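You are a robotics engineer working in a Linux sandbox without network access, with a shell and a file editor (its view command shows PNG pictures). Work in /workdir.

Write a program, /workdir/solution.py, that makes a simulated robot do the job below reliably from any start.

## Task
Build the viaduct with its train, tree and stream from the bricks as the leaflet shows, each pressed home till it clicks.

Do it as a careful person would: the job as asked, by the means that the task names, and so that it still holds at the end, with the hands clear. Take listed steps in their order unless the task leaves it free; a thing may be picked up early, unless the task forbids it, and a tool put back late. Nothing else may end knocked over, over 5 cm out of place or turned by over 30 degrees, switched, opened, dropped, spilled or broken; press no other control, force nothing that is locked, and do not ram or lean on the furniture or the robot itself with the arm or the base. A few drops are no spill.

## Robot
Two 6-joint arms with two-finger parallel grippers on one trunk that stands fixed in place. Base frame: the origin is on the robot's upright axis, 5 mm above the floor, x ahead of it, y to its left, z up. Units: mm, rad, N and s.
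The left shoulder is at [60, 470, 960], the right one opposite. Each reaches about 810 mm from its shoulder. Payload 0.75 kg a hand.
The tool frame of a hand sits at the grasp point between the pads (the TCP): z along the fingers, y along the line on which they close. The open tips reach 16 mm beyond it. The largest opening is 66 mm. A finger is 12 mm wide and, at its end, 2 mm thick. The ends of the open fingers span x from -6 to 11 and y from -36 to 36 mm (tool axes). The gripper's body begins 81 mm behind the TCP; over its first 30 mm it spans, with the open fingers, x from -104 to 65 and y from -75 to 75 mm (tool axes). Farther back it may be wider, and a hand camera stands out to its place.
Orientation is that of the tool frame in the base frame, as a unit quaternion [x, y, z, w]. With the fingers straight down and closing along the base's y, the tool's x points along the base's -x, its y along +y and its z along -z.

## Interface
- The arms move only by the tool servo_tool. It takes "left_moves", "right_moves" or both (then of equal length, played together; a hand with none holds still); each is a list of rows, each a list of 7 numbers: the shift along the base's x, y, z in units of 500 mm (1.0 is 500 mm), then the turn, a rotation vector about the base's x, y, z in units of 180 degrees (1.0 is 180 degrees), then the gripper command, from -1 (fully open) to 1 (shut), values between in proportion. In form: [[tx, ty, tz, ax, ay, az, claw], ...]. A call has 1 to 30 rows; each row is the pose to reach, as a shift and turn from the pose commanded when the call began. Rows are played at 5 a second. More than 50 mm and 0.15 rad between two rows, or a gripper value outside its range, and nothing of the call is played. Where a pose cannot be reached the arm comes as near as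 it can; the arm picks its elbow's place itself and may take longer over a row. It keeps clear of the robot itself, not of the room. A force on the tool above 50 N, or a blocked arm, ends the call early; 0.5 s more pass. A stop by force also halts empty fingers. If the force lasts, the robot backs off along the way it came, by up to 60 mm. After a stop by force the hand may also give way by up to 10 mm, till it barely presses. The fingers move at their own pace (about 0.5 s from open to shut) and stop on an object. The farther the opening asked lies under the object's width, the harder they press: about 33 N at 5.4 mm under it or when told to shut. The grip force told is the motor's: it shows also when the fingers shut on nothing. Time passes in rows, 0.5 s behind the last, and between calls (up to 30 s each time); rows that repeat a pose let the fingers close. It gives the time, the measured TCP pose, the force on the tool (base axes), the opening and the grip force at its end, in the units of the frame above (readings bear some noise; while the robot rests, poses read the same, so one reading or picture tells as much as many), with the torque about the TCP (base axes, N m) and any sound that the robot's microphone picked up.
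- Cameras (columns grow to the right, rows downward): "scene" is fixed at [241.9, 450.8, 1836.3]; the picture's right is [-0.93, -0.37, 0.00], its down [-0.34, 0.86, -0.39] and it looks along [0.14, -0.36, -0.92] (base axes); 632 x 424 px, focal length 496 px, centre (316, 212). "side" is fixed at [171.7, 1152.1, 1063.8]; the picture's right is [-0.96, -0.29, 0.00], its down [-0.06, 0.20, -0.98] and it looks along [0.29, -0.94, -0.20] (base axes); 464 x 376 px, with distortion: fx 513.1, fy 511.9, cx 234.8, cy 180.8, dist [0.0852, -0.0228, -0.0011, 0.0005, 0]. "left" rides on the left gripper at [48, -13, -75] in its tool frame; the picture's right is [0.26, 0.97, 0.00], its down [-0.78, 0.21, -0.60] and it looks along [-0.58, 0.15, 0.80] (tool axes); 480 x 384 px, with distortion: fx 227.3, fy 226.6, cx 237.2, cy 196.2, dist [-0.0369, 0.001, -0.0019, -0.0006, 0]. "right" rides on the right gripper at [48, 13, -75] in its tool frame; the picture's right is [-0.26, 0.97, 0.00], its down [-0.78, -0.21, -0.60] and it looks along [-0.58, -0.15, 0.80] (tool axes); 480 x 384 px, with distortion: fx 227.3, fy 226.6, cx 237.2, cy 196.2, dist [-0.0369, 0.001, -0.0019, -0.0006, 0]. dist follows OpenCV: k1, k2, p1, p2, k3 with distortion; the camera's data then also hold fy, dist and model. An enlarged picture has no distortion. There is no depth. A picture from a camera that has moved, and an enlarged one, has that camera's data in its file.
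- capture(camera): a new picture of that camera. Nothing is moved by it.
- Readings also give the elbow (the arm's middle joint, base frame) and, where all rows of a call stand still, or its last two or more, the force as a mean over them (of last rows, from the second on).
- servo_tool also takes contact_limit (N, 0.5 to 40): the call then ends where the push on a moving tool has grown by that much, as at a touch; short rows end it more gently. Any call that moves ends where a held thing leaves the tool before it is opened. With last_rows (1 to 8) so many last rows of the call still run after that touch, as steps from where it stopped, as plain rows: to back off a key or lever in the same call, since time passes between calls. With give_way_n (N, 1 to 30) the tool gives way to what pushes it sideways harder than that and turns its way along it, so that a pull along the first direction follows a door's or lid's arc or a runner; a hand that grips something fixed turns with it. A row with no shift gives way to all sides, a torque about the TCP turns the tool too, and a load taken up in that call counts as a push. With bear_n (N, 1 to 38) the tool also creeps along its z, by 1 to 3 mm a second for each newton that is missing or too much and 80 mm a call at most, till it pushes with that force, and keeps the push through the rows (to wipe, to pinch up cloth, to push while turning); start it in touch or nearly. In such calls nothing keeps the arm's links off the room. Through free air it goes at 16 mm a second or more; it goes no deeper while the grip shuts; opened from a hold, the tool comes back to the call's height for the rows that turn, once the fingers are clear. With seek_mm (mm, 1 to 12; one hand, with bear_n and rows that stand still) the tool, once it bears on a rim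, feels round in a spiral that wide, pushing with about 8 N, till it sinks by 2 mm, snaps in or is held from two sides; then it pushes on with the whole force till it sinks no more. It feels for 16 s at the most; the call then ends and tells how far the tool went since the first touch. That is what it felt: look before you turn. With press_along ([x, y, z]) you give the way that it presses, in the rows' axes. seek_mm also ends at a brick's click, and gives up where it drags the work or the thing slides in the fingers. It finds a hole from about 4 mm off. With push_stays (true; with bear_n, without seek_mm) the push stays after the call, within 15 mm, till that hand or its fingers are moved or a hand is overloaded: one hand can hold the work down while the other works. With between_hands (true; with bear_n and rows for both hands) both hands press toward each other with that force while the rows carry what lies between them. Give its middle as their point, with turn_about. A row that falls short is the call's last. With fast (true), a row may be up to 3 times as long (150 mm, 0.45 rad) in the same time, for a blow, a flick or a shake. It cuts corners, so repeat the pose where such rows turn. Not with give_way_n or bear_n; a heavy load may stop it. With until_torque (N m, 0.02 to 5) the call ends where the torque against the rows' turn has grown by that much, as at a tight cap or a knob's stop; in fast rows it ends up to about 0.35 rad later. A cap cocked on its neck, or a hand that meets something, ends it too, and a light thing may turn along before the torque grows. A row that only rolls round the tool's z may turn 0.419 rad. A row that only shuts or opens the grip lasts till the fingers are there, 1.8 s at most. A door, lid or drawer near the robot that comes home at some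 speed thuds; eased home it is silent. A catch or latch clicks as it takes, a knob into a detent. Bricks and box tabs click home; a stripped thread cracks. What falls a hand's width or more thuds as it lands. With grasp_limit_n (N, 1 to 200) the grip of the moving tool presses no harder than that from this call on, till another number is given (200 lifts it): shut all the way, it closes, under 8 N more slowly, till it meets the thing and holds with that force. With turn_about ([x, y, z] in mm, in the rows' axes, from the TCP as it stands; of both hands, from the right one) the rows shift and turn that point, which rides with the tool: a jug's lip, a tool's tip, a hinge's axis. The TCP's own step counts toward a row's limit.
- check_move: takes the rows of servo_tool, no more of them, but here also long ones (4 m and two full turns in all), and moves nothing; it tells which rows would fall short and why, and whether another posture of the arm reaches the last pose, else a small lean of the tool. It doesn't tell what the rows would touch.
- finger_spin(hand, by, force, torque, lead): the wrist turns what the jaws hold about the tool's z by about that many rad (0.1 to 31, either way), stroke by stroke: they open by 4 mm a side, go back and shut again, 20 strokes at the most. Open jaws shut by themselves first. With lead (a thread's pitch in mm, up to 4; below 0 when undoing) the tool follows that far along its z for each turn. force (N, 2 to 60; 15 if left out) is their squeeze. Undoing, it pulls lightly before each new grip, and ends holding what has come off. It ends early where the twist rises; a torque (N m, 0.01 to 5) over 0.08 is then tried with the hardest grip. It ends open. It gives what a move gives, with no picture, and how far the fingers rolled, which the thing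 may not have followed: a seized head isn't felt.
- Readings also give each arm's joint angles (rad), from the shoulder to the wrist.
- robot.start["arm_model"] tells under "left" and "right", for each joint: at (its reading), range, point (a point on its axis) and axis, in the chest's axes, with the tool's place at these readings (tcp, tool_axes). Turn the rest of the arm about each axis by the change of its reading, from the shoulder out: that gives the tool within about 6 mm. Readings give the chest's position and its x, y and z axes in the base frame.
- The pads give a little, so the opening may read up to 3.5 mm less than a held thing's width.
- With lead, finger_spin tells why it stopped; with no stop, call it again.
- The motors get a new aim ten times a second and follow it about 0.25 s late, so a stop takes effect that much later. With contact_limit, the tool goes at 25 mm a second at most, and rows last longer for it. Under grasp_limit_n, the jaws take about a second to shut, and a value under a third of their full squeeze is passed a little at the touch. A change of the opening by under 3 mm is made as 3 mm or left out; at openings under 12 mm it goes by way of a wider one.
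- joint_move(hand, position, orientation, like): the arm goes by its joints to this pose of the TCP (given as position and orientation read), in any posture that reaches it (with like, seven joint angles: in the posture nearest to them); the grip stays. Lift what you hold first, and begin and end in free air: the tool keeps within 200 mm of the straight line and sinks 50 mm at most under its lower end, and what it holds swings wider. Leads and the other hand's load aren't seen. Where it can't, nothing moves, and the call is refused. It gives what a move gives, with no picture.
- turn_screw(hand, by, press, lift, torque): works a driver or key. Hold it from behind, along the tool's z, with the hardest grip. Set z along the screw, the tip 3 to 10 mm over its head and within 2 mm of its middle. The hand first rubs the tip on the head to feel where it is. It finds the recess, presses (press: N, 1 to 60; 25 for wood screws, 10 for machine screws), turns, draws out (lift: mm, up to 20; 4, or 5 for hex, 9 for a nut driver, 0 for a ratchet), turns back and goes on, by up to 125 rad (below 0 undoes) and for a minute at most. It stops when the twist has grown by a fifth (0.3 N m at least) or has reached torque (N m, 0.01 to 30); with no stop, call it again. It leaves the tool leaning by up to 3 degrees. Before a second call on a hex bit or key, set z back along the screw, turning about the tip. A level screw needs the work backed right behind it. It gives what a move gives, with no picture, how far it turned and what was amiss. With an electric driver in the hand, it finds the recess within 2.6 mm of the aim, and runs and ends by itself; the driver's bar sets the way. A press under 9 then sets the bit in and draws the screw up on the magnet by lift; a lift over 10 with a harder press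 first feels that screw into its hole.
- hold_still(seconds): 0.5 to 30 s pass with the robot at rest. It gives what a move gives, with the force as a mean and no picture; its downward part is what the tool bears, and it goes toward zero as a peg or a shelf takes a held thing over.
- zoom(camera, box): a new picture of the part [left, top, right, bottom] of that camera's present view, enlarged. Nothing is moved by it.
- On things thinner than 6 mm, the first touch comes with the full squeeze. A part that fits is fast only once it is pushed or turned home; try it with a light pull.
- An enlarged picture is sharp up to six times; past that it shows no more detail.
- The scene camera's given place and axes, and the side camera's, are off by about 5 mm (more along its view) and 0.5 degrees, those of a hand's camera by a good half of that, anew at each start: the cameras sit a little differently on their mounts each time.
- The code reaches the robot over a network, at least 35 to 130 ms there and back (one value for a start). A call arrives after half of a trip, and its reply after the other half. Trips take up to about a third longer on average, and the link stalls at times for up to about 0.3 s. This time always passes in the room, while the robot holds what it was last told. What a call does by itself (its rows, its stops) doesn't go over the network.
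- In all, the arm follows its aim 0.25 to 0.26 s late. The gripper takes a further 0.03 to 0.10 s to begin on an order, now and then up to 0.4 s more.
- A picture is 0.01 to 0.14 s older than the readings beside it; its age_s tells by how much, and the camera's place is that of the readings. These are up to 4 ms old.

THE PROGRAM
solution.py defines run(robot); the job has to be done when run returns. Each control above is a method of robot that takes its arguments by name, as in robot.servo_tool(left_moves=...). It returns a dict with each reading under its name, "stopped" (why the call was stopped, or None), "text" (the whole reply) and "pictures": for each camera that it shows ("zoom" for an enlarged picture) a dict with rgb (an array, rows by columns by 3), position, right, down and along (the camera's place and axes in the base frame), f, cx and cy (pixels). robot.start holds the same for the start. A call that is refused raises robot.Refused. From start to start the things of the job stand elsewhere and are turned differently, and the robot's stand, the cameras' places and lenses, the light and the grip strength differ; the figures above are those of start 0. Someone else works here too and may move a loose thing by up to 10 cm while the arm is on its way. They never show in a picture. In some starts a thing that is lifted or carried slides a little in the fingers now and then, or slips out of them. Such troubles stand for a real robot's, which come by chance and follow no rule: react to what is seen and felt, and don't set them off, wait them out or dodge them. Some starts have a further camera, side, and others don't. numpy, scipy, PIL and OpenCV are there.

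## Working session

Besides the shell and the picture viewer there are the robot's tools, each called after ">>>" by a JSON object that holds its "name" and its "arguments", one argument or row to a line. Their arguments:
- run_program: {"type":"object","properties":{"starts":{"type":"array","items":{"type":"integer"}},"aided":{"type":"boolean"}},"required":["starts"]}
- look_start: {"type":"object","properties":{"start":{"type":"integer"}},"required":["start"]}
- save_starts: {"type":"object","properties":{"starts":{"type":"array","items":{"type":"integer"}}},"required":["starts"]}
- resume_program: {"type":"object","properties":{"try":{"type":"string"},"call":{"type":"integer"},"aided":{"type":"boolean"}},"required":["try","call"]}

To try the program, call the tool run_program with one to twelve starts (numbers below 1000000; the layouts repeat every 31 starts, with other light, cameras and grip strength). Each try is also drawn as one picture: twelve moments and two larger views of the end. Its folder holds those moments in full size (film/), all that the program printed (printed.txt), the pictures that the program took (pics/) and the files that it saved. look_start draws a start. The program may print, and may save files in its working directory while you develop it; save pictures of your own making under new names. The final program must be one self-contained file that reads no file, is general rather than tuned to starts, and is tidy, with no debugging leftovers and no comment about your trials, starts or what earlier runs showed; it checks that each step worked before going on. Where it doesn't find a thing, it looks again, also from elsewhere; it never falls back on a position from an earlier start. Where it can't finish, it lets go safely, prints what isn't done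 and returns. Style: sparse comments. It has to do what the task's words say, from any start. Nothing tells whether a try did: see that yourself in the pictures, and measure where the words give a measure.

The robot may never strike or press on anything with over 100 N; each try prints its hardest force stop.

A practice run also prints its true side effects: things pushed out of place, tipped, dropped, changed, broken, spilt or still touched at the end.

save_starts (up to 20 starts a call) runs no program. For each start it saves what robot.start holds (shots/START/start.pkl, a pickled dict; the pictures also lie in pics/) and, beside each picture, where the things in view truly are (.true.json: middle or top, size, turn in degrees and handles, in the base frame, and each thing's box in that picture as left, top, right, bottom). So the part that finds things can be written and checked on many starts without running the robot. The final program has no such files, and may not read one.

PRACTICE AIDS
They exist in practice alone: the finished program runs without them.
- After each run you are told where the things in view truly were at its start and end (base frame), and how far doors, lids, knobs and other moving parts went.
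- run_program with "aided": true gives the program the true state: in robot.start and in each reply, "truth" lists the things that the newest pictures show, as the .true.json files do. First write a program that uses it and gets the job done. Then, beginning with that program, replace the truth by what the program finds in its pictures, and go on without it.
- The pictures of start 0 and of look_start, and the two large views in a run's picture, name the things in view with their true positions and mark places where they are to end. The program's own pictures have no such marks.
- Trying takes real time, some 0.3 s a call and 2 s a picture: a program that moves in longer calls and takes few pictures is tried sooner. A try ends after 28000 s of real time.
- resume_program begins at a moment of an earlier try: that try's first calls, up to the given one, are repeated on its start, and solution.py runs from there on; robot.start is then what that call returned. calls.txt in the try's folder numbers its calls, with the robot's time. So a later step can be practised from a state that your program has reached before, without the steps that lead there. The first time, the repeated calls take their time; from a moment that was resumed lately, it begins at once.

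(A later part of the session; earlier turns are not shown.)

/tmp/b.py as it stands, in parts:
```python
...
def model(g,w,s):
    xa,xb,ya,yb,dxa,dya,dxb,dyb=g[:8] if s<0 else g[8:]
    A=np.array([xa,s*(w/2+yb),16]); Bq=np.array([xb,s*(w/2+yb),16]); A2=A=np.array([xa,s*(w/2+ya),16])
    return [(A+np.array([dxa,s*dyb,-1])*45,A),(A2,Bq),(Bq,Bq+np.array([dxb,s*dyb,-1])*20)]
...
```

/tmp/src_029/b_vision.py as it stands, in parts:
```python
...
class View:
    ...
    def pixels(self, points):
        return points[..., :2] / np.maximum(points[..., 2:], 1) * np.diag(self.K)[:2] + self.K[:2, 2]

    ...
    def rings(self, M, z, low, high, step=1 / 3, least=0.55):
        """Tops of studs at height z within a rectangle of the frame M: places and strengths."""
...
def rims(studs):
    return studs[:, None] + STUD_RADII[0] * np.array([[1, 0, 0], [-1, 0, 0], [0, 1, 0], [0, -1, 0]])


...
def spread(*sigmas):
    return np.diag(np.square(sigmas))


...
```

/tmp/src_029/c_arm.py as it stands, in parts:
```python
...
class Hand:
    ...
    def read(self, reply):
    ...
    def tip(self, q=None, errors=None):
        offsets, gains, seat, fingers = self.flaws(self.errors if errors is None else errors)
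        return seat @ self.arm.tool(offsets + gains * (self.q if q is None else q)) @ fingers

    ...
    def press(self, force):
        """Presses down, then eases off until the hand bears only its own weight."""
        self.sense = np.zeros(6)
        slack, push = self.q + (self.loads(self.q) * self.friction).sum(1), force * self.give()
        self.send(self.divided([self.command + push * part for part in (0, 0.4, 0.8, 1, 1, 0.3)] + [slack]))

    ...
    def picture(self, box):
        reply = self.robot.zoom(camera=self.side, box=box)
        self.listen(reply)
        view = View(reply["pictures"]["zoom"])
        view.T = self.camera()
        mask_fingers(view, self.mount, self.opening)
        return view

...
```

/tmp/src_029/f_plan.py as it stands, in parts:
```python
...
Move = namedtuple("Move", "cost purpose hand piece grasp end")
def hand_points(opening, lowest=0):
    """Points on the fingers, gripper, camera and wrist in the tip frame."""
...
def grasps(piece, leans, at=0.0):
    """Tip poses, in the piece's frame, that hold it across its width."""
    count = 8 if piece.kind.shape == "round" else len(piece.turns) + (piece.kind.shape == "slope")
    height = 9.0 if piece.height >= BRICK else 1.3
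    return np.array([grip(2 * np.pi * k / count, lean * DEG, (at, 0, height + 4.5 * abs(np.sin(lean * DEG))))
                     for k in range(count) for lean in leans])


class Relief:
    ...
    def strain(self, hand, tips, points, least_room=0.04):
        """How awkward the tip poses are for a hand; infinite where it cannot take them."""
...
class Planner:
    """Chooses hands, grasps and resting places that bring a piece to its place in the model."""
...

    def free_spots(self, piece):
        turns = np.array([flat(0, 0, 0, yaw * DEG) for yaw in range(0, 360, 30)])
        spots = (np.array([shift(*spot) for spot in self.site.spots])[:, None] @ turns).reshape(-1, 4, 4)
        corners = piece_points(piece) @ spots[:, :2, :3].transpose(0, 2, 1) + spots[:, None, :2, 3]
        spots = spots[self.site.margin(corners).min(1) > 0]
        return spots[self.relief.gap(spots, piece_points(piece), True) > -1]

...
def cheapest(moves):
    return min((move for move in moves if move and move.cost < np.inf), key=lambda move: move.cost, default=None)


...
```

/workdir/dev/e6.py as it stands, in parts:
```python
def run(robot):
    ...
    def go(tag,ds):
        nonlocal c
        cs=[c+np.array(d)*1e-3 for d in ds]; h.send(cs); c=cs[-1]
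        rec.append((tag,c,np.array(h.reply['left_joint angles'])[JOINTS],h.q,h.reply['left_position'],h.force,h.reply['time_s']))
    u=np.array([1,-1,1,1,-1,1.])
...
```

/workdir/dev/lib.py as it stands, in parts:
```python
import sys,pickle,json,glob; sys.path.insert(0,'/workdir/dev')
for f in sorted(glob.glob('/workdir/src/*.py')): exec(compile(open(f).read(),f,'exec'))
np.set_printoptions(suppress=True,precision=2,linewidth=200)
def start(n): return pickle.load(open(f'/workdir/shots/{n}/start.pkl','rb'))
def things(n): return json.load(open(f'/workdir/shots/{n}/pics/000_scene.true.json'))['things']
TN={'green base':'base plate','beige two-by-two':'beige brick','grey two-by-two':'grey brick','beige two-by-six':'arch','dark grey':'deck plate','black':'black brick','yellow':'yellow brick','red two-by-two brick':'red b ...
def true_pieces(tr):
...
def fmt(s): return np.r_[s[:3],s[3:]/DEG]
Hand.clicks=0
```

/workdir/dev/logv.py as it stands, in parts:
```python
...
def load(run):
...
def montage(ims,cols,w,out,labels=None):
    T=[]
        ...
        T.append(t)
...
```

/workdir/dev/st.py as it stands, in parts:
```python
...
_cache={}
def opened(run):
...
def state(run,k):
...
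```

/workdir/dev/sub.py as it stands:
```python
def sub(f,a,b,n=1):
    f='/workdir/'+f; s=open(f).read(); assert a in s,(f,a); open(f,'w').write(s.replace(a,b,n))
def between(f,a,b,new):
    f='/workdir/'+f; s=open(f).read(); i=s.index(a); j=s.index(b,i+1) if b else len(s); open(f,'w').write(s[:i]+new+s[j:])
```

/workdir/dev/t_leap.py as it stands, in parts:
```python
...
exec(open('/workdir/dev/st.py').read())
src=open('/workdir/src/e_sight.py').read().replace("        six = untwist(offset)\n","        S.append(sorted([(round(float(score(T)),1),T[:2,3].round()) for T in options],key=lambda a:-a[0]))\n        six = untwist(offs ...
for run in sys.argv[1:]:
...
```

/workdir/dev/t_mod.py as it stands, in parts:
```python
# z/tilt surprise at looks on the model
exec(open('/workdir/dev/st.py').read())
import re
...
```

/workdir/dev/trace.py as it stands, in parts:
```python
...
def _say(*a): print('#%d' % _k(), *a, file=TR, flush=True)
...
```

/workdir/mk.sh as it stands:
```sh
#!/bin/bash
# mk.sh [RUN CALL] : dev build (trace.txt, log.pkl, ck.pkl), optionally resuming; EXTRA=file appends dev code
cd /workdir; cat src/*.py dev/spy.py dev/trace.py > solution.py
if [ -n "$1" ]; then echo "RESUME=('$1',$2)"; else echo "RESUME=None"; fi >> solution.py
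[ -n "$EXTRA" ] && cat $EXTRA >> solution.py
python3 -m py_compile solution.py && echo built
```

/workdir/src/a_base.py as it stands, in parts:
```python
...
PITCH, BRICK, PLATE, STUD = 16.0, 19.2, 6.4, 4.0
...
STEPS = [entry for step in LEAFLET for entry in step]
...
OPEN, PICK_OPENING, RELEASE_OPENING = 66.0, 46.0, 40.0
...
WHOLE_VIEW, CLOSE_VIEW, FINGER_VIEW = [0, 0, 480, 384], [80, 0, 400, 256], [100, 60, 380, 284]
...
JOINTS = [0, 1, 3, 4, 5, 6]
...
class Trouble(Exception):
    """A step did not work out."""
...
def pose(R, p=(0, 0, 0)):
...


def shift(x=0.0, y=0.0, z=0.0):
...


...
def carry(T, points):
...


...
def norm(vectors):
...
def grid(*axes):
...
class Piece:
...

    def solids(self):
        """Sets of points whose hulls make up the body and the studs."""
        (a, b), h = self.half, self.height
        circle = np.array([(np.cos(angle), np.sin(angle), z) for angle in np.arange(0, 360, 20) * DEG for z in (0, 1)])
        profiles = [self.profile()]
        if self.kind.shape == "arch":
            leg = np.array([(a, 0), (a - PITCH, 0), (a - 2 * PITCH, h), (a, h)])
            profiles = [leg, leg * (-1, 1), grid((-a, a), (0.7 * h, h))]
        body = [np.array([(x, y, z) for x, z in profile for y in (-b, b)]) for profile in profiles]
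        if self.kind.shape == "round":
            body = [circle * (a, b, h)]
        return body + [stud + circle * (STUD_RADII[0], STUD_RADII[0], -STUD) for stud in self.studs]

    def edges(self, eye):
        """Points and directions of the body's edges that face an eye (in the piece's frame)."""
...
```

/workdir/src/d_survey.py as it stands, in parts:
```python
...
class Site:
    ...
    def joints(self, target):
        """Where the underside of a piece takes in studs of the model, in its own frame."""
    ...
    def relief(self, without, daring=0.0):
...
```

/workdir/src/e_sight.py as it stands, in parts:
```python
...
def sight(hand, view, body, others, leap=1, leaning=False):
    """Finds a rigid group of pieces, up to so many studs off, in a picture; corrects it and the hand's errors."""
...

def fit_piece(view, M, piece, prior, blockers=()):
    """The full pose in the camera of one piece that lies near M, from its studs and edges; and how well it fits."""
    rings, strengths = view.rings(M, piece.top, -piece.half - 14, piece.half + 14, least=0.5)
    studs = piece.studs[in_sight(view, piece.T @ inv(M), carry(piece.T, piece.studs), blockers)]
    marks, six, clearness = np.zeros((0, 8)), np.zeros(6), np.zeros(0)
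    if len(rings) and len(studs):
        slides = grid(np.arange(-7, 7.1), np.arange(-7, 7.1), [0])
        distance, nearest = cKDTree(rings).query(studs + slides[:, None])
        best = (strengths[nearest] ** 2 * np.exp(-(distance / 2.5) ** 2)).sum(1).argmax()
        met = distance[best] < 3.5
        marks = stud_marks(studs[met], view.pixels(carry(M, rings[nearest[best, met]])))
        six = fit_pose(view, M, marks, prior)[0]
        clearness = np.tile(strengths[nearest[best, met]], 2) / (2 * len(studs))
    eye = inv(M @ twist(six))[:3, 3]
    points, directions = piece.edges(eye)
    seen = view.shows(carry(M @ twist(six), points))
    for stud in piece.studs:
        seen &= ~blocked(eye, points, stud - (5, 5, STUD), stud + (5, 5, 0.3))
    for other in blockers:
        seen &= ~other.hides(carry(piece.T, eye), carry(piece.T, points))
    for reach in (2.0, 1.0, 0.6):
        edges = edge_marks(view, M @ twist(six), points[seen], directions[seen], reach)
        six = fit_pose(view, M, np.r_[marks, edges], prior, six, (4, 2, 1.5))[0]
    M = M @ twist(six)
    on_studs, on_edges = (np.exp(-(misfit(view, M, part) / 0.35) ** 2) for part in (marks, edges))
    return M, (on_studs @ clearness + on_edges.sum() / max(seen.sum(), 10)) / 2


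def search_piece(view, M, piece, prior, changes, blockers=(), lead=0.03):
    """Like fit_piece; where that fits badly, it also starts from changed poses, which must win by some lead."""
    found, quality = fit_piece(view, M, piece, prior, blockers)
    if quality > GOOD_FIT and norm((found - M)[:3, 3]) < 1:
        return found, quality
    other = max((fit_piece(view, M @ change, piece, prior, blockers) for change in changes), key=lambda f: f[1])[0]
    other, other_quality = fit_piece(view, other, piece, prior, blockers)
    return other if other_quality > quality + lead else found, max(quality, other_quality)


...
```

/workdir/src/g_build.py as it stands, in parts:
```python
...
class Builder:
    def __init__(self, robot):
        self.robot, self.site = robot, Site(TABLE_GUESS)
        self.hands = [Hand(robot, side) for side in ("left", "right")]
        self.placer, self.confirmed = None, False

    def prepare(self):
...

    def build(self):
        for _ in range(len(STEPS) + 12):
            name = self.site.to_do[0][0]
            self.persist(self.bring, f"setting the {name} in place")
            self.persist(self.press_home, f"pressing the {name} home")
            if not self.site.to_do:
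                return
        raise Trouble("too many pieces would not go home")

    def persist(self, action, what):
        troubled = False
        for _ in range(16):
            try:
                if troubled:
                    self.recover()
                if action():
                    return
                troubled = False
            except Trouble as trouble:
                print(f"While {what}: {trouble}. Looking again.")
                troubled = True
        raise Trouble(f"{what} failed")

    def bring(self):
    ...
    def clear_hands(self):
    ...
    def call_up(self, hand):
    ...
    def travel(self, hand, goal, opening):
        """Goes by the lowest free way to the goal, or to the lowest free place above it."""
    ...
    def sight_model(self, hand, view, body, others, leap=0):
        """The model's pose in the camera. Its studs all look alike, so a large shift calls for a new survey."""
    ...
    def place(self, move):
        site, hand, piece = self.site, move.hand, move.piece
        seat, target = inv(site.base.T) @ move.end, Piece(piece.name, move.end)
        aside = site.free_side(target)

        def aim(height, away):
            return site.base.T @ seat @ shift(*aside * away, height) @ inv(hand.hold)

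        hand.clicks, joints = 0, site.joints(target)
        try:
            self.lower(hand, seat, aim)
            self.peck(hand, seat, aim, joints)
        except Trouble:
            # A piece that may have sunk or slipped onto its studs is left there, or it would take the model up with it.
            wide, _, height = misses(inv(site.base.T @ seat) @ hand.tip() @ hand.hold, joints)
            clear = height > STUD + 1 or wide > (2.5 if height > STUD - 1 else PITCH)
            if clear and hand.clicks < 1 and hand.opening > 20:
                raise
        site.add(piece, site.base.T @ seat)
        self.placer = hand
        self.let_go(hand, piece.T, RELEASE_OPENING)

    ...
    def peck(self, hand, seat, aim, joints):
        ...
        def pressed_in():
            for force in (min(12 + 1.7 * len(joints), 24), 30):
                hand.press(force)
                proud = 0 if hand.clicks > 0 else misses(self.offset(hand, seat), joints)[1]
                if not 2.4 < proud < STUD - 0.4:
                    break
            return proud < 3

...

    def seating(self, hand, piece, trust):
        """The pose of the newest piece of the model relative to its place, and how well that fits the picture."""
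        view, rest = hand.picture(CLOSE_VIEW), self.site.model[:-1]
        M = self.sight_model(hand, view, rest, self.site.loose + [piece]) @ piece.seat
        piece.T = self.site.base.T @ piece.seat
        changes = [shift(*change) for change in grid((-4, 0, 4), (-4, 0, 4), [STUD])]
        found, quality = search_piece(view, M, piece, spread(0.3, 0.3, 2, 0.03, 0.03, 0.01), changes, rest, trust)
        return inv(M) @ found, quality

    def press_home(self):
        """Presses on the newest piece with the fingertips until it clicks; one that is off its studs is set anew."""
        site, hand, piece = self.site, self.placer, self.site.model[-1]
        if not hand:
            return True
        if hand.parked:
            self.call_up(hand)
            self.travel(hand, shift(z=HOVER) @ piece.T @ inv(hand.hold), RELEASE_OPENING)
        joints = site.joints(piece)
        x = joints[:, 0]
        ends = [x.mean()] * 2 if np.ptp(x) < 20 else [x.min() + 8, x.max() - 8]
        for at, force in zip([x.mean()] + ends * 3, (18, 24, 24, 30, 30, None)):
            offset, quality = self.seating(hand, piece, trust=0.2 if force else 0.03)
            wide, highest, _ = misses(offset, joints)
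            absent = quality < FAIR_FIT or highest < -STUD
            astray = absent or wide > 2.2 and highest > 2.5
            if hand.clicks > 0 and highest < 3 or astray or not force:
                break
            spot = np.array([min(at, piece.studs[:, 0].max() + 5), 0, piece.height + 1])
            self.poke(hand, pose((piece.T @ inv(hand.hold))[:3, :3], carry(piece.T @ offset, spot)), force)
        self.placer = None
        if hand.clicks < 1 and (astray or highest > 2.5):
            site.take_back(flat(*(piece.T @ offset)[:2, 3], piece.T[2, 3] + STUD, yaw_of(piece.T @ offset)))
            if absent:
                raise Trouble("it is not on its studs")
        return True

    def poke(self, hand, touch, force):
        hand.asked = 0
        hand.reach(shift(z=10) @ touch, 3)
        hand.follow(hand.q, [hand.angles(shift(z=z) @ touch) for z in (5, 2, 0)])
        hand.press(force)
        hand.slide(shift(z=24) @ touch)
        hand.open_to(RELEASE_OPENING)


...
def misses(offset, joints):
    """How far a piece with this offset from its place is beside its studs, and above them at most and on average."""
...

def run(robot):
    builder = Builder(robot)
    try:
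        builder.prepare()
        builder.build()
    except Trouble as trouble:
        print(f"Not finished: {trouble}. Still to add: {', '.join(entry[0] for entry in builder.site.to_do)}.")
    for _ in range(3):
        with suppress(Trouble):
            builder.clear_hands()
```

View /workdir/pics/m.png

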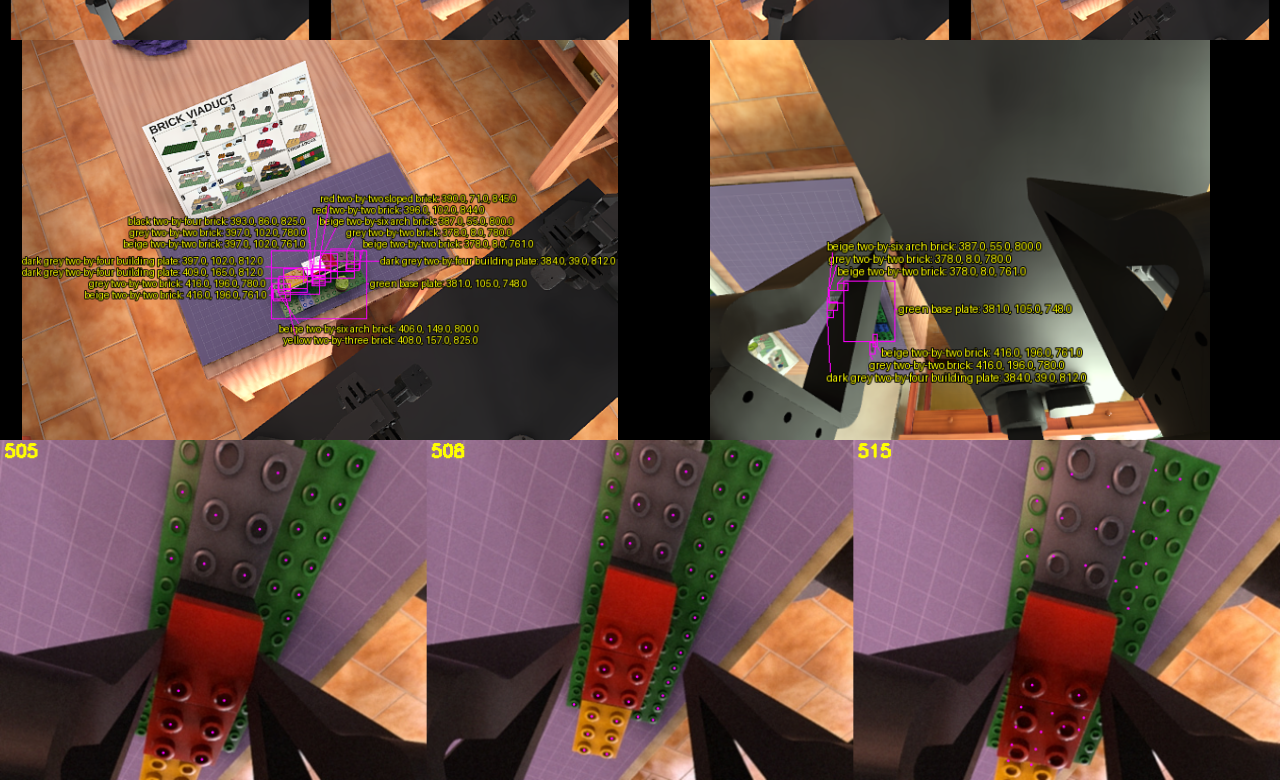

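```bash
cd /workdir && grep -E '^#(39[0-9]|400) ' runs/030_start120/trace.txt | cut -c1-150 | tail -7; cat > /tmp/t6.py <<'E'
exec(open('/workdir/dev/st.py').read())
b,h,v=state('030_start120',402); L=load('030_start120')
for k in (404,405,406):
    q=np.array(L[k][2]['left_joint angles'])[JOINTS]; T=h.tip(q); top=b.site.model[-1]
    print(k,T[:3,3].round(),T[:3,0].round(2),T[:3,2].round(2),'top in tip frame',carry(inv(T),top.T[:3,3]).round(),carry(inv(T),b.site.model[-5].T[:3,3]).round(),L[k][2]['left_elbow'])
    print(L[k][2]['text'][-260:].replace('\n',' '))
E
python3 /tmp/t6.py; grep -B3 -h "! .*pop" runs/0{2[1-9],30}*/trace.txt | grep -A3 drag | cut -c1-120 | head -40
```

```text
#392   off [-0.46 -0.39  6.67 -0.16  0.02 -0.03] hold [-6.8  0.   1.9] sh 0.91 base [382.2 105.2] F 1.8
#394   off [-0.04  0.94  4.33  0.39 -0.14 -0.17] hold [-6.8  0.   1.9] sh 0.91 base [382.2 104.9] F 11.1
#396   off [-0.08  0.09  3.58  0.04 -0.37  0.17] hold [-6.8  0.   1.9] sh 0.91 base [381.7 104.9] F 3.6
#397   ! click None
#397   press 18.8 1
#400   gap 1.1/0.4 sh 1.00
#400 == ('blue plate', 4) t=533 real=920
404 [614. 148. 763.] [-0.66  0.67 -0.34] [ 0.25 -0.24 -0.94] top in tip frame [  87. -179. -126.] [ 125. -139.  -99.] [315.9, 329.8, 1051.0]
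joint angles: [1.583, -0.473, 0.0, 2.133, 0.052, 1.484, 0.0] right_elbow: [61.0, -554.1, 1254.2] left joints allow a turn about the tool's z of: [2.618, -3.316] chest position: [-0.1, -0.1, 960.0] chest axes: [[1.0, 0.0, 0.0], [0.0, 1.0, 0.0], [0.0, 0.0, 1.0]]
405 [567. 222. 749.] [-0.66  0.66 -0.34] [ 0.24 -0.24 -0.94] top in tip frame [   3. -199. -108.] [  41. -159.  -81.] [296.0, 365.8, 1125.1]
83, -0.473, 0.0, 2.133, 0.052, 1.484, 0.0] right_elbow: [61.0, -554.1, 1254.2] left joints allow a turn about the tool's z of: [2.443, -3.665] chest position: [-0.1, -0.1, 960.0] chest axes: [[1.0, 0.0, 0.0], [0.0, 1.0, 0.0], [0.0, 0.0, 1.0]] heard: pop, click
406 [569. 222. 788.] [-0.66  0.66 -0.35] [ 0.25 -0.24 -0.94] top in tip frame [  18. -200.  -74.] [  56. -160.  -47.] [285.1, 371.1, 1142.0]
s: [1.583, -0.473, 0.0, 2.133, 0.052, 1.484, 0.0] right_elbow: [61.0, -554.1, 1254.2] left joints allow a turn about the tool's z of: [2.443, -3.491] chest position: [-0.1, -0.1, 960.0] chest axes: [[1.0, 0.0, 0.0], [0.0, 1.0, 0.0], [0.0, 0.0, 1.0]] heard: pop
#402 drag left:drag blue plate cost 3.8 [620. 152.] -137 lean 20 -> [575. 230. 741.]
#404   reach [0.1 1.6 1.8]
#405   ! pop, click None
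#406   ! pop None
```

```bash
cd /workdir && cat dev/t_seat.py; for r in runs/0{27,30}*; do awk '/== /{p=($0~/red slope/)} p&&/gap/{printf "%s:%s ", $3,$5}' $r/trace.txt; printf "| "; done; echo; grep -E '^#(49[0-9]|50[0-9]) ' runs/030_start125/trace.txt | cut -c1-150
```

```text
# per seating picture: aligned fit vs best displaced fit
exec(open('/workdir/dev/st.py').read()); import re
for run in sys.argv[1:]:
    T=open(f'/workdir/runs/{run}/trace.txt').read().split('\n')
    for i,l in enumerate(T):
        if ' gap ' not in l: continue
        k=int(l.split()[0][1:]); nxt=' '.join(T[i+1:i+4]); out='back' if 'TAKEBACK' in T[i+1] else 'done' if '==' in T[i+1] or 'END' in T[i+1] else 'click' if 'click' in nxt else 'silent'
        try:
            b,h,v=state(run,k); s=b.site; p=s.model[-1]; rest=s.model[:-1]
            M=sight(h,v,rest,s.loose+[p],0)@p.seat; p.T=s.base.T@p.seat
        except Exception as e: continue
        pr=spread(.3,.3,2,.03,.03,.01); f0=fit_piece(v,M,p,pr,rest); j=s.joints(p)
        f1=search_piece(v,M,p,pr,[shift(*c) for c in grid((-4,0,4),(-4,0,4),[STUD])],rest)
        print(run[:3]+run[9:],k,p.name.replace(' ','_')[:8],out,*('%.2f %.1f %.1f'%(f[1],*misses(inv(M)@f[0],j)[:2]) for f in (f0,f1)),flush=True)
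1.3/1.1:0.94 0.8/0.9:0.82 | -1.0/0.6:0.71 | 1.4/1.0:0.71 1.1/1.0:0.72 | 0.0/0.9:0.77 -0.3/0.8:0.83 | 2.8/2.5:0.91 | 1.3/1.9:0.87 | 1.2/1.0:0.68 | 2.4/2.0:0.87 2.1/2.8:0.86 | 1.4/1.6:0.86 1.1/1.7:0.80 | 1.1/1.4:0.90 2.6/1.9:0.86 | 1.4/0.4:0.87 3.4/3.0:0.75 | 3.4/2.4:0.83 3.4/4.1:0.76 3.7/2.9:0.84 | 1.7/1.9:0.83 1.2/1.9:0.77 | 1.6/0.4:0.88 1.0/0.4:0.85 | 1.3/1.5:0.85 | 2.4/1.8:0.88 | -2.6/0.7:0.82 | 1.5/1.0:0.80 1.0/1.2:0.75 | 1.4/0.9:0.74 0.9/0.9:0.80 | 3.0/2.4:0.78 1.3/1.2:0.75 0.7/1.4:0.69 | 0.3/1.1:0.83 | 1.7/1.9:0.84 | 1.0/1.5:0.88 0.0/0.2:0.92 | 1.0/0.7:0.95 | 
#490   reach [0.3 1.6 1.1]
#495   off [ 6.67 -1.13 35.6   0.3  -1.7  -0.05] hold [-1.  -0.   8.5] sh 0.72 base [418.1 158.2] F 0.8
#497   off [ 5.23  0.2  20.46 -0.47  0.06  0.26] hold [-1.1  0.   8.5] sh 0.73 base [418.1 158. ] F -1.0
#499   off [ 4.73 -0.62  9.91 -0.42  1.09  0.5 ] hold [-1.   0.   8.5] sh 0.70 base [418.2 158.1] F 2.8
#501   off [ 1.44 -0.17  8.17  0.01  0.68  0.49] hold [-1.   0.   8.2] sh 0.74 base [418.  158.2] F 1.5
#503   off [ 0.4   0.03  3.64 -0.61 -0.28  0.35] hold [-1.   0.   8.2] sh 0.75 base [418. 158.] F 5.4
#504   press 18.8 0
#505   off [ 0.34  0.07  0.57 -0.41 -0.2   0.42] hold [-1.1  0.   8.4] sh 0.76 base [418.  158.1] F -0.5
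#508   gap 3.0/2.4 sh 0.78
#508 TAKEBACK
#508 == ('red slope', 9) t=683 real=1196
```

```bash
cd /workdir && cat > /tmp/t7.py <<'E'
exec(open('/workdir/dev/st.py').read()); import re
ims=[]
for run in ('030_start125','027_start98','027_start104'):
    on=False; ks=[]
    for l in open(f'/workdir/runs/{run}/trace.txt'):
        if '== ' in l: on='red slope' in l
        if on and ' gap ' in l: ks.append(int(l.split()[0][1:]))
    b,h,v=state(run,ks[0] if '125' in run else ks[-1]); s=b.site; p=s.model[-1]; rest=s.model[:-1]
    M=sight(h,v,rest,s.loose+[p],0)@p.seat; p.T=s.base.T@p.seat
    c=v.pixels(carry(M,np.array([0,0,14.]))).astype(int)-70; im=cv2.resize(v.rgb[c[1]:c[1]+140,c[0]:c[0]+140],None,fx=3.5,fy=3.5,interpolation=cv2.INTER_CUBIC); im=np.uint8(255*(im/255)**.6)
    dot=lambda P,col:[cv2.circle(im,tuple(int(a) for a in (u-c+.5)*3.5),1,col,-1) for u in v.pixels(carry(M,P))]
    dot(p.edges(inv(M)[:3,3])[0],(0,255,255)); dot(rims(p.studs).reshape(-1,3),(0,255,0)); r,w=v.rings(M,p.top,-p.half-14,p.half+14,least=.5); dot(r,(255,255,255)); print(np.c_[r[:,:2],w][norm(r[:,:2])<30].round(2).tolist())
    ims.append(im)
montage(ims,3,490,'/workdir/pics/m.png',['']*3)
E
python3 /tmp/t7.py; sed -n 76,150p src/b_vision.py
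```

```text
[[-24.02, -7.97, 1.01], [-7.98, -8.11, 0.98], [-24.09, 8.02, 0.96], [-7.87, 7.98, 1.03]]
[[18.86, -10.09, 0.65], [-24.36, -8.11, 1.05], [-7.73, -7.87, 0.96], [19.03, 2.53, 0.72], [-24.38, 7.86, 1.13], [-7.75, 8.43, 0.99]]
[[-24.01, -8.09, 1.17], [-8.1, -8.0, 1.19], [-24.06, 7.93, 1.16], [-8.15, 8.03, 1.18]]
        return offsets[best + 1] + 0.5 * np.clip(fine, -1, 1), (peak * inner)[rows, best]


def sample(image, pixels):
    at = np.asarray(pixels, np.float32).reshape(-1, 2)
    parts = [cv2.remap(image, at[None, k:k + 30000], None, cv2.INTER_LINEAR)[0]
             for k in range(0, len(at), 30000)]
    values = np.concatenate(parts) if parts else np.zeros(0)
    return values.reshape(np.shape(pixels)[:-1] + image.shape[2:])


def vertex(before, at, after):
    return (after - before) / (2 * (2 * at - before - after) + 1e-9)


def rims(studs):
    return studs[:, None] + STUD_RADII[0] * np.array([[1, 0, 0], [-1, 0, 0], [0, 1, 0], [0, -1, 0]])


def ring_score(image, step):
    """How well the edges round each pixel run along the two circles of a stud's top."""
    image = cv2.GaussianBlur(image, (0, 0), 0.7)
    gx = cv2.Sobel(image, cv2.CV_32F, 1, 0, scale=1 / (8 * step))
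    gy = cv2.Sobel(image, cv2.CV_32F, 0, 1, scale=1 / (8 * step))
    xx, yy, xy = (cv2.transform(a * b, np.ones((1, 3))) for a, b in ((gx, gx), (gy, gy), (gx, gy)))
    size = np.sqrt(xx + yy + 1e-6)
    scale = size * (size / 2 + cv2.GaussianBlur(size, (0, 0), 2 / step) / 2 + 0.02)
    y, x = np.mgrid[-int(6 / step):int(6 / step) + 1, -int(6 / step):int(6 / step) + 1] * step
    weight = sum(np.exp(-0.5 * ((np.hypot(x, y) - r) / 0.3) ** 2) / r for r in STUD_RADII)
    kernel = weight / weight.sum() * np.exp(2j * np.arctan2(y, x))
    return (cv2.filter2D((xx - yy) / scale, -1, kernel.real.copy())
            + cv2.filter2D(2 * xy / scale, -1, kernel.imag.copy()))


def normals_of(view, M, points, directions):
    pixels = view.pixels(carry(M, points))
    ahead = view.pixels(carry(M, points + 0.1 * directions)) - pixels
    return pixels, ahead[:, ::-1] * (-1, 1) / (norm(ahead)[:, None] + 1e-12)


def stud_marks(studs, pixels, sigma=0.08):
    """Marks are rows of: point of the model, pixel, normal, spread in mm."""
    each = np.ones(len(studs))
    return np.vstack([np.c_[studs, pixels, np.outer(each, normal), each * sigma] for normal in np.eye(2)])


def edge_marks(view, M, points, directions, reach):
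    if not len(points):
        return np.zeros((0, 8))
    pixels, normals = normals_of(view, M, points, directions)
    per_mm = view.K[0, 0] / np.median(carry(M, points)[:, 2])
    offsets, strength = view.edge_near(pixels, normals, max(2.0, round(reach * per_mm)))
    marks = np.c_[points, pixels + offsets[:, None] * normals, normals, np.full(len(points), 0.2)]
    return marks[strength > 0.03]


def misfit(view, M, marks):
    """By how many mm each mark misses."""
    seen = carry(M, marks[:, :3])
    return ((view.pixels(seen) - marks[:, 3:5]) * marks[:, 5:7]).sum(1) * seen[:, 2] / view.K[0, 0]


def fit_pose(view, M, marks, prior, start=None, widths=(20, 8, 4, 2.5, 2.5, 2.5)):
    """The twist that brings a model at M onto its marks, given its prior covariance; and its covariance."""
    six = np.zeros(6) if start is None else start.copy()
    known = inv(prior)
    for width in widths:
        miss = misfit(view, M @ twist(six), marks)
        J = np.array([misfit(view, M @ twist(six + d), marks) - miss for d in np.eye(6) * 1e-4]).T * 1e4
        weight = 1 / (marks[:, 7] ** 2 + (miss / width) ** 2)
        covariance = inv(known + J.T * weight @ J)
        six -= covariance @ (known @ six + J.T @ (weight * miss))
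    return six, covariance
```

View /workdir/pics/m.png

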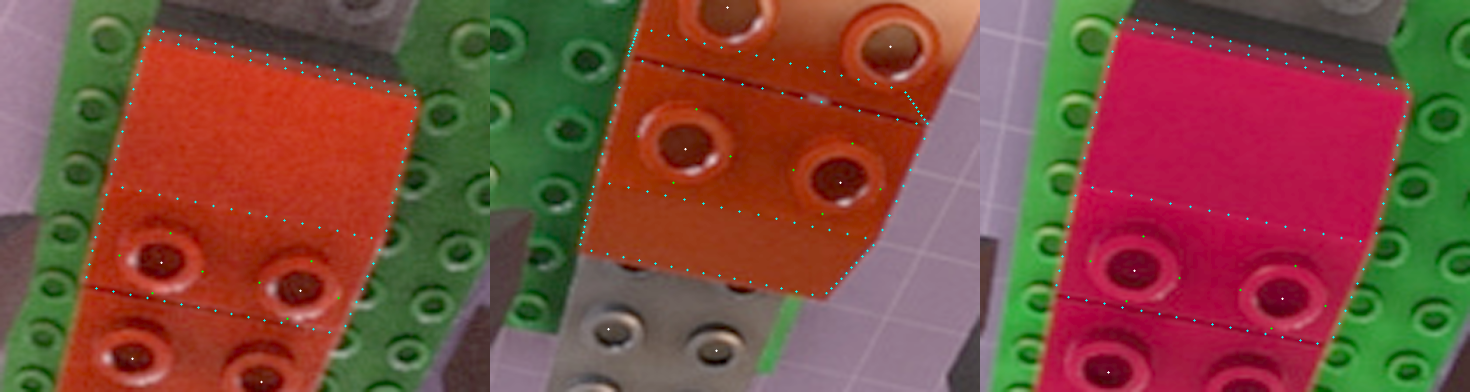

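```bash
cd /workdir && cat > dev/t_seat.py <<'E'
# per seating picture: aligned fit vs best displaced fit (slopes, take-backs, silent ones and every 12th)
exec(open('/workdir/dev/st.py').read()); import re
n=0
for run in sys.argv[1:]:
    T=open(f'/workdir/runs/{run}/trace.txt').read().split('\n'); _cache.clear()
    for i,l in enumerate(T):
        if '== ' in l: slope='slope' in l
        if ' gap ' not in l: continue
        k=int(l.split()[0][1:]); nxt=' '.join(T[i+1:i+4]); out='back' if 'TAKEBACK' in T[i+1] else 'done' if '==' in T[i+1] or 'END' in T[i+1] else 'click' if 'click' in nxt else 'silent'
        n+=1
        if not (slope or out in('back','silent') or n%12==0): continue
        try:
            b,h,v=state(run,k); s=b.site; p=s.model[-1]; rest=s.model[:-1]
            M=sight(h,v,rest,s.loose+[p],0)@p.seat; p.T=s.base.T@p.seat
        except Exception as e: continue
        f0=fit_piece(v,M,p,spread(.03,.03,2,.01,.01,.003),rest); j=s.joints(p)
        f1=search_piece(v,M@shift(z=STUD),p,spread(1,1,.05,.02,.02,.02),[shift(*c) for c in grid((-4,0,4),(-4,0,4))],rest)
        print(run[:3]+run[9:],k,p.name.replace(' ','_')[:8],out,*('%.2f %.1f %.1f'%(f[1],*misses(inv(M)@f[0],j)[:2]) for f in (f0,f1)),flush=True)
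E
(python3 dev/t_seat.py $(ls runs | grep -E '^02[1-6]') > /tmp/s1.txt & python3 dev/t_seat.py $(ls runs | grep -E '^0(2[7-9]|30)') > /tmp/s2.txt; wait); cat /tmp/s1.txt /tmp/s2.txt > /tmp/s.txt; wc -l /tmp/s.txt; echo back; awk '$4=="back"' /tmp/s.txt; echo odd; awk '$4!="back" && ($8>$5+0.1 || $5<0.6 || ($4=="done" && $7>2))' /tmp/s.txt | head -50
```

```text
288 /tmp/s.txt
back
02368 559 brown_ro back 0.39 0.0 9.1 0.68 2.0 5.6
02376 333 beige_br back 0.41 0.0 2.4 0.50 2.0 4.7
02381 315 arch back 0.56 0.9 -0.1 0.50 11.1 5.3
02799 434 red_slop back 0.59 0.1 1.4 0.51 1.4 4.3
02799 482 red_slop back 0.56 0.0 0.4 0.62 2.6 4.8
02799 530 red_slop back 0.54 0.0 0.5 0.62 2.5 4.8
030125 508 red_slop back 0.73 0.1 1.0 0.70 2.9 4.5
odd
02157 591 red_slop done 0.61 0.1 0.4 0.73 1.9 4.5
02270 582 red_slop done 0.53 0.0 -0.1 0.78 4.1 5.0
02275 477 red_slop done 0.69 0.0 2.5 0.57 0.8 4.1
02368 529 brown_ro silent 0.37 0.0 -3.6 0.74 2.9 5.6
02368 535 brown_ro silent 0.35 0.0 -4.6 0.66 2.7 5.5
02368 541 brown_ro silent 0.29 0.0 8.2 0.67 2.7 5.3
02368 547 brown_ro silent 0.37 0.0 9.2 0.70 2.1 5.6
02368 553 brown_ro silent 0.44 0.0 8.7 0.71 2.1 5.5
02376 187 beige_br silent 0.22 0.1 -3.0 0.42 8.9 5.3
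02376 218 beige_br silent 0.35 0.0 -0.8 0.44 12.2 4.8
02376 224 beige_br silent 0.47 0.1 7.1 0.48 3.4 4.2
02376 230 beige_br silent 0.28 0.1 -6.3 0.41 3.8 4.1
02376 242 beige_br silent 0.29 0.0 0.9 0.34 4.9 4.4
02376 273 beige_br silent 0.27 0.1 2.8 0.47 3.1 4.6
02376 285 beige_br silent 0.40 0.0 3.3 0.62 2.5 4.1
02376 297 beige_br silent 0.36 0.0 3.1 0.54 2.5 4.1
02376 309 beige_br silent 0.38 0.0 2.8 0.51 2.0 4.6
02376 321 beige_br silent 0.33 0.0 3.1 0.60 3.1 4.5
02381 303 arch silent 0.54 0.8 -0.1 0.45 6.9 7.7
02381 309 arch silent 0.54 0.7 1.5 0.53 3.7 4.5
02384 581 lime_rou silent 0.22 0.0 5.5 0.54 12.8 5.3
02384 587 lime_rou silent 0.29 0.0 -12.9 0.43 4.0 4.7
02384 593 lime_rou silent 0.29 0.1 -13.6 0.34 4.5 4.2
02384 599 lime_rou silent 0.32 0.0 -12.0 0.30 4.6 4.4
02384 605 lime_rou silent 0.21 0.0 -10.5 0.39 7.0 4.3
02470 393 red_slop done 0.59 0.1 0.8 0.68 4.9 5.4
02481 411 red_slop done 0.54 0.1 2.3 0.80 0.8 4.2
027100 402 red_slop click 0.65 0.1 1.3 0.80 0.6 4.5
027102 562 red_slop click 0.59 0.1 1.3 0.44 1.4 4.4
027104 377 red_slop done 0.75 0.0 0.3 0.87 2.3 4.2
027106 424 red_slop done 0.54 0.1 1.8 0.42 1.9 4.6
028109 661 red_slop done 0.85 0.0 2.1 0.85 2.1 4.1
02894 645 red_slop click 0.53 0.1 1.8 0.68 1.5 4.4
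02894 651 red_slop done 0.56 0.1 1.2 0.74 1.5 4.3
029117 641 blue_pla silent 0.46 0.1 5.3 0.79 0.9 5.3
030118 511 red_slop click 0.59 0.1 0.9 0.76 2.7 4.4
030118 517 red_slop done 0.57 0.1 0.7 0.71 2.6 4.6
030123 500 red_slop click 0.50 0.1 3.2 0.77 1.1 4.5
030124 532 red_slop click 0.59 0.1 2.4 0.65 1.1 4.6
030125 409 yellow_b done 0.59 0.1 0.2 0.68 2.4 5.1
030125 627 red_slop click 0.44 0.1 2.3 0.39 1.6 4.3
030126 443 red_slop done 0.57 0.0 0.0 0.50 1.3 4.5
```

```bash
cd /workdir && python3 - <<'E'
import sys; sys.path.insert(0,'dev')
from sub import *
f='src/g_build.py'
between(f,'    def seating(','    def press_home','''    def seating(self, hand, piece):
        """The pose of the newest piece of the model relative to its place, and how well that fits the picture."""
        view, rest = hand.picture(CLOSE_VIEW), self.site.model[:-1]
        M = self.sight_model(hand, view, rest, self.site.loose + [piece]) @ piece.seat
        piece.T = self.site.base.T @ piece.seat
        changes = [shift(*change) for change in grid((-4, 0, 4), (-4, 0, 4), [STUD])]
        found, quality = search_piece(view, M, piece, spread(0.3, 0.3, 2, 0.03, 0.03, 0.01), changes, rest)
        # Depth is hard to see, so a pose in line with the studs beneath is preferred wherever it fits at all.
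        in_line, in_line_quality = fit_piece(view, M, piece, spread(0.03, 0.03, 2, 0.01, 0.01, 0.003), rest)
        return inv(M) @ (in_line if in_line_quality > 0.5 else found), quality

''')
sub(f,'self.seating(hand, piece, trust=0.2 if force else 0.03)','self.seating(hand, piece)')
sub('src/e_sight.py','blockers=(), lead=0.03):','blockers=()):')
sub('src/e_sight.py','it also starts from changed poses, which must win by some lead.','it also starts from changed poses.')
sub('src/e_sight.py','quality + lead','quality + 0.03')
sub(f,'''        self.placer, self.confirmed = None, False
''','''        self.placer, self.confirmed, self.clicks_before = None, False, 0
''')
between(f,'    def build(','    def persist(','''    def build(self):
        site = self.site
        for _ in range(len(STEPS) + 12):
            name, silent = site.to_do[0][0], self.unclicked()
            self.persist(self.bring, f"setting the {name} in place")
            self.persist(self.press_home, f"pressing the {name} home")
            if self.unclicked() > (silent if site.to_do else 0):
                self.persist(self.press_over, "pressing the model together")
            if not site.to_do:
                return
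        raise Trouble("too many pieces would not go home")

    def clicks(self):
        return sum(hand.clicks for hand in self.hands)

    def clicked(self):
        return self.clicks() > self.clicks_before

    def unclicked(self):
        """How many pieces of the model have not been heard to click, or have popped up since."""
        return len(self.site.model) - 1 - self.clicks()

''')
sub(f,'hand.clicks, joints = 0, site.joints(target)','self.clicks_before, joints = self.clicks(), site.joints(target)')
sub(f,'if clear and hand.clicks < 1 and hand.opening > 20:','if clear and hand.opening > 20 and not self.clicked():')
sub(f,'0 if hand.clicks > 0 else','0 if self.clicked() else')
sub(f,'if hand.clicks > 0 and highest','if self.clicked() and highest')
sub(f,'if hand.clicks < 1 and (astray','if not self.clicked() and (astray')
sub(f,'''            spot = np.array([min(at, piece.studs[:, 0].max() + 5), 0, piece.height + 1])
            self.poke(hand, pose((piece.T @ inv(hand.hold))[:3, :3], carry(piece.T @ offset, spot)), force)''','''            spot = carry(piece.T @ offset, piece.flat_top(at))
            self.poke(hand, pose((piece.T @ inv(hand.hold))[:3, :3], spot), force)''')
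sub(f,'''    def poke(''','''    def press_over(self):
        """Presses on the free tops of the model, the newest first, until every piece has clicked."""
        site = self.site
        for piece in site.model[:0:-1]:
            move = self.unclicked() > 0 and Planner(site, self.hands, piece, piece).press()
            if move:
                self.call_up(move.hand)
                self.travel(move.hand, shift(z=24) @ piece.T @ move.grasp, RELEASE_OPENING)
                with suppress(Trouble):
                    sight(move.hand, move.hand.picture(CLOSE_VIEW), site.model, site.loose, leap=0)
                self.poke(move.hand, piece.T @ move.grasp, 24)
        return True

    def poke(''')
sub('src/a_base.py','''    def solids(self):''','''    def flat_top(self, x):
        """The spot nearest to x, between the rows of studs, where the fingertips can press."""
        return np.array([min(x, self.studs[:, 0].max() + 5), 0, self.height + 1])

    def solids(self):''')
sub('src/f_plan.py','''    def free_spots(''','''    def press(self):
        """The best way to set the shut fingertips on a piece of the model."""
        options = grasps(self.piece, range(-30, 31, 10))
        options[:, :3, 3] = self.piece.flat_top(self.site.joints(self.piece)[:, 0].mean())
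        return cheapest(Move(cost, "press", hand, self.piece, grasp, None) for hand in self.hands
                        for cost, grasp in zip(self.relief.strain(hand, self.piece.T @ options, hand_points(0)), options))

    def free_spots(''')
between(f,'def run(robot)',None,'''def run(robot):
    builder = Builder(robot)
    try:
        builder.prepare()
        builder.build()
    except Trouble as trouble:
        print(f"Not finished: {trouble}. Still to add: {', '.join(entry[0] for entry in builder.site.to_do)}.")
    for _ in range(3):
        with suppress(Trouble):
            builder.clear_hands()
    if builder.unclicked() > 0:
        print(f"{builder.unclicked()} of the pieces in the model did not click home.")
''')
E
grep -n "clicks" src/*.py dev/mock.py | cut -c1-140; cat > /tmp/t8.py <<'E'
exec(open('/workdir/dev/st.py').read())
for run in sys.argv[1:]:
    b,h,v=state(run,max(opened(run)[2])); s=b.site
    print(run[-3:],' '.join('%s:%s%.0f'%(p.name[:5].strip(),m.hand.side[0],m.cost) for p in s.model[:0:-1] for m in [Planner(s,b.hands,p,p).press()] if m)); _cache.clear()
E
python3 /tmp/t8.py $(ls runs | grep ^030)
```

```text
src/c_arm.py:65:        self.robot, self.side, self.clicks = robot, side, 0
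src/c_arm.py:95:        self.clicks += heard.count("click") - heard.count("pop")
src/g_build.py:7:        self.placer, self.confirmed, self.clicks_before = None, False, 0
src/g_build.py:79:    def clicks(self):
src/g_build.py:80:        return sum(hand.clicks for hand in self.hands)
src/g_build.py:83:        return self.clicks() > self.clicks_before
src/g_build.py:87:        return len(self.site.model) - 1 - self.clicks()
src/g_build.py:264:        self.clicks_before, joints = self.clicks(), site.joints(target)
src/g_build.py:328:        """Presses on the newest piece with the fingertips until it clicks; one that is off its studs is set anew."""
118 lime:l0 white:l0 red s:l2 yello:l0 deck:l2
119 lime:l0 white:l0 red s:l2 yello:l0 deck:l2
120 lime:l0 white:l0 red s:l2 yello:l0 deck:r3
121 lime:l1 white:l0 red s:r2 yello:l0 deck:r2
122 lime:l0 white:l1 red s:r2 yello:l0 deck:r2
123 lime:l0 white:l0 red s:l2 yello:l0 deck:l2
124 lime:l0 white:l1 red s:r6 yello:l0
125 lime:l0 white:l0 red s:l2 yello:l0 deck:l2
126 lime:l0 white:l0 red s:l2 yello:l0 deck:l2
127 lime:l0 white:l0 red s:l2 yello:l0 deck:l2
128 lime:l0 white:l0 red s:l2 yello:l0 deck:l3
129 lime:l0 white:l0 red s:l2 yello:l0 deck:l2
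```

```bash
cd /workdir && python3 - <<'E'
import sys; sys.path.insert(0,'dev')
from sub import *
between('src/f_plan.py','    def press(self)','    def free_spots(','''    def press(self):
        """The best way to set the shut fingertips on a piece of the model."""
        piece, options, shut = self.piece, grasps(self.piece, range(-30, 31, 10)), hand_points(0, lowest=9)
        options[:, :3, 3] = piece.flat_top(self.site.joints(piece)[:, 0].mean())
        return cheapest(Move(cost, "press", hand, piece, grasp, None) for hand in self.hands
                        for cost, grasp in zip(self.relief.strain(hand, piece.T @ options, shut), options))

''')
E
python3 /tmp/t8.py 030_start120 030_start124; cat > dev/x_pop.py <<'E'
_bd=Builder.build
def _b(b):
    b.hands[0].clicks=len(b.site.model)-2; b.hands[1].clicks=0; _bd(b); _say('unclicked',b.unclicked())
Builder.build=_b
E
EXTRA=dev/x_pop.py ./mk.sh 030_start120 467
```

```text
120 lime:l0 blue:l1 white:l0 red s:l1 yello:l0 deck:r3
124 lime:l0 blue:l1 white:l0 red s:r5 yello:l0 deck:r4
built
```

>>> {"name": "resume_program", "arguments": {
  "try": "030_start120",
  "call": 467
}}

```text
start 120: the program ran to its end; ended at 690 s after 50 calls; force stops 0; side effects: none; picture: runs/031_start120/film.png
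truly, at the start (base frame, mm): green base plate middle [392.0, 99.0, 748.0], turned 79.0 degrees; beige two-by-two brick middle [440.0, 326.0, 755.0], turned 72.0 degrees; beige two-by-two brick middle [507.0, -260.0, 755.0], turned 68.0 degrees; beige two-by-two brick middle [561.0, -202.0, 755.0], turned 123.0 degrees; grey two-by-two brick middle [488.0, -1.0, 755.0], turned -82.0 degrees; grey two-by-two brick middle [415.0, -70.0, 755.0], turned 37.0 degrees; grey two-by-two brick middle [491.0, 92.0, 755.0], turned 45.0 degrees; beige two-by-six arch brick middle [354.0, -153.0, 755.0], turned -101.0 degrees; beige two-by-six arch brick middle [304.0, -80.0, 755.0], turned -103.0 degrees; dark grey two-by-four building plate middle [365.0, 322.0, 748.0], turned 82.0 degrees; dark grey two-by-four building plate middle [659.0, 352.0, 748.0], turned 82.0 degrees; dark grey two-by-four building plate middle [565.0, 355.0, 748.0], turned 92.0 degrees; black two-by-four brick middle [487.0, -143.0, 755.0], turned -58.0 degrees; yellow two-by-three brick middle [430.0, 414.0, 755.0], turned 48.0 degrees; red two-by-two brick middle [394.0, -227.0, 755.0], turned -152.0 degrees; red two-by-two sloped brick middle [488.0, 229.0, 755.0], turned 11.0 degrees
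truly, at the end (base frame, mm): green base plate middle [381.0, 106.0, 748.0], turned 78.0 degrees; beige two-by-two brick middle [416.0, 197.0, 761.0], turned 168.0 degrees; beige two-by-two brick middle [396.0, 103.0, 761.0], turned 168.0 degrees; beige two-by-two brick middle [377.0, 8.0, 761.0], turned -102.0 degrees; grey two-by-two brick middle [377.0, 8.0, 780.0], turned -12.0 degrees; grey two-by-two brick middle [396.0, 103.0, 780.0], turned 78.0 degrees; grey two-by-two brick middle [416.0, 197.0, 780.0], turned 78.0 degrees; beige two-by-six arch brick middle [387.0, 56.0, 800.0], turned 78.0 degrees; beige two-by-six arch brick middle [406.0, 150.0, 800.0], turned -102.0 degrees; dark grey two-by-four building plate middle [409.0, 165.0, 812.0], turned 78.0 degrees; dark grey two-by-four building plate middle [383.0, 40.0, 812.0], turned 78.0 degrees; dark grey two-by-four building plate middle [396.0, 103.0, 812.0], turned -102.0 degrees; black two-by-four brick middle [393.0, 87.0, 825.0], turned -102.0 degrees; yellow two-by-three brick middle [407.0, 157.0, 825.0], turned -102.0 degrees; red two-by-two brick middle [396.0, 103.0, 844.0], turned -102.0 degrees; red two-by-two sloped brick middle [390.0, 71.0, 844.0], turned -102.0 degrees
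```

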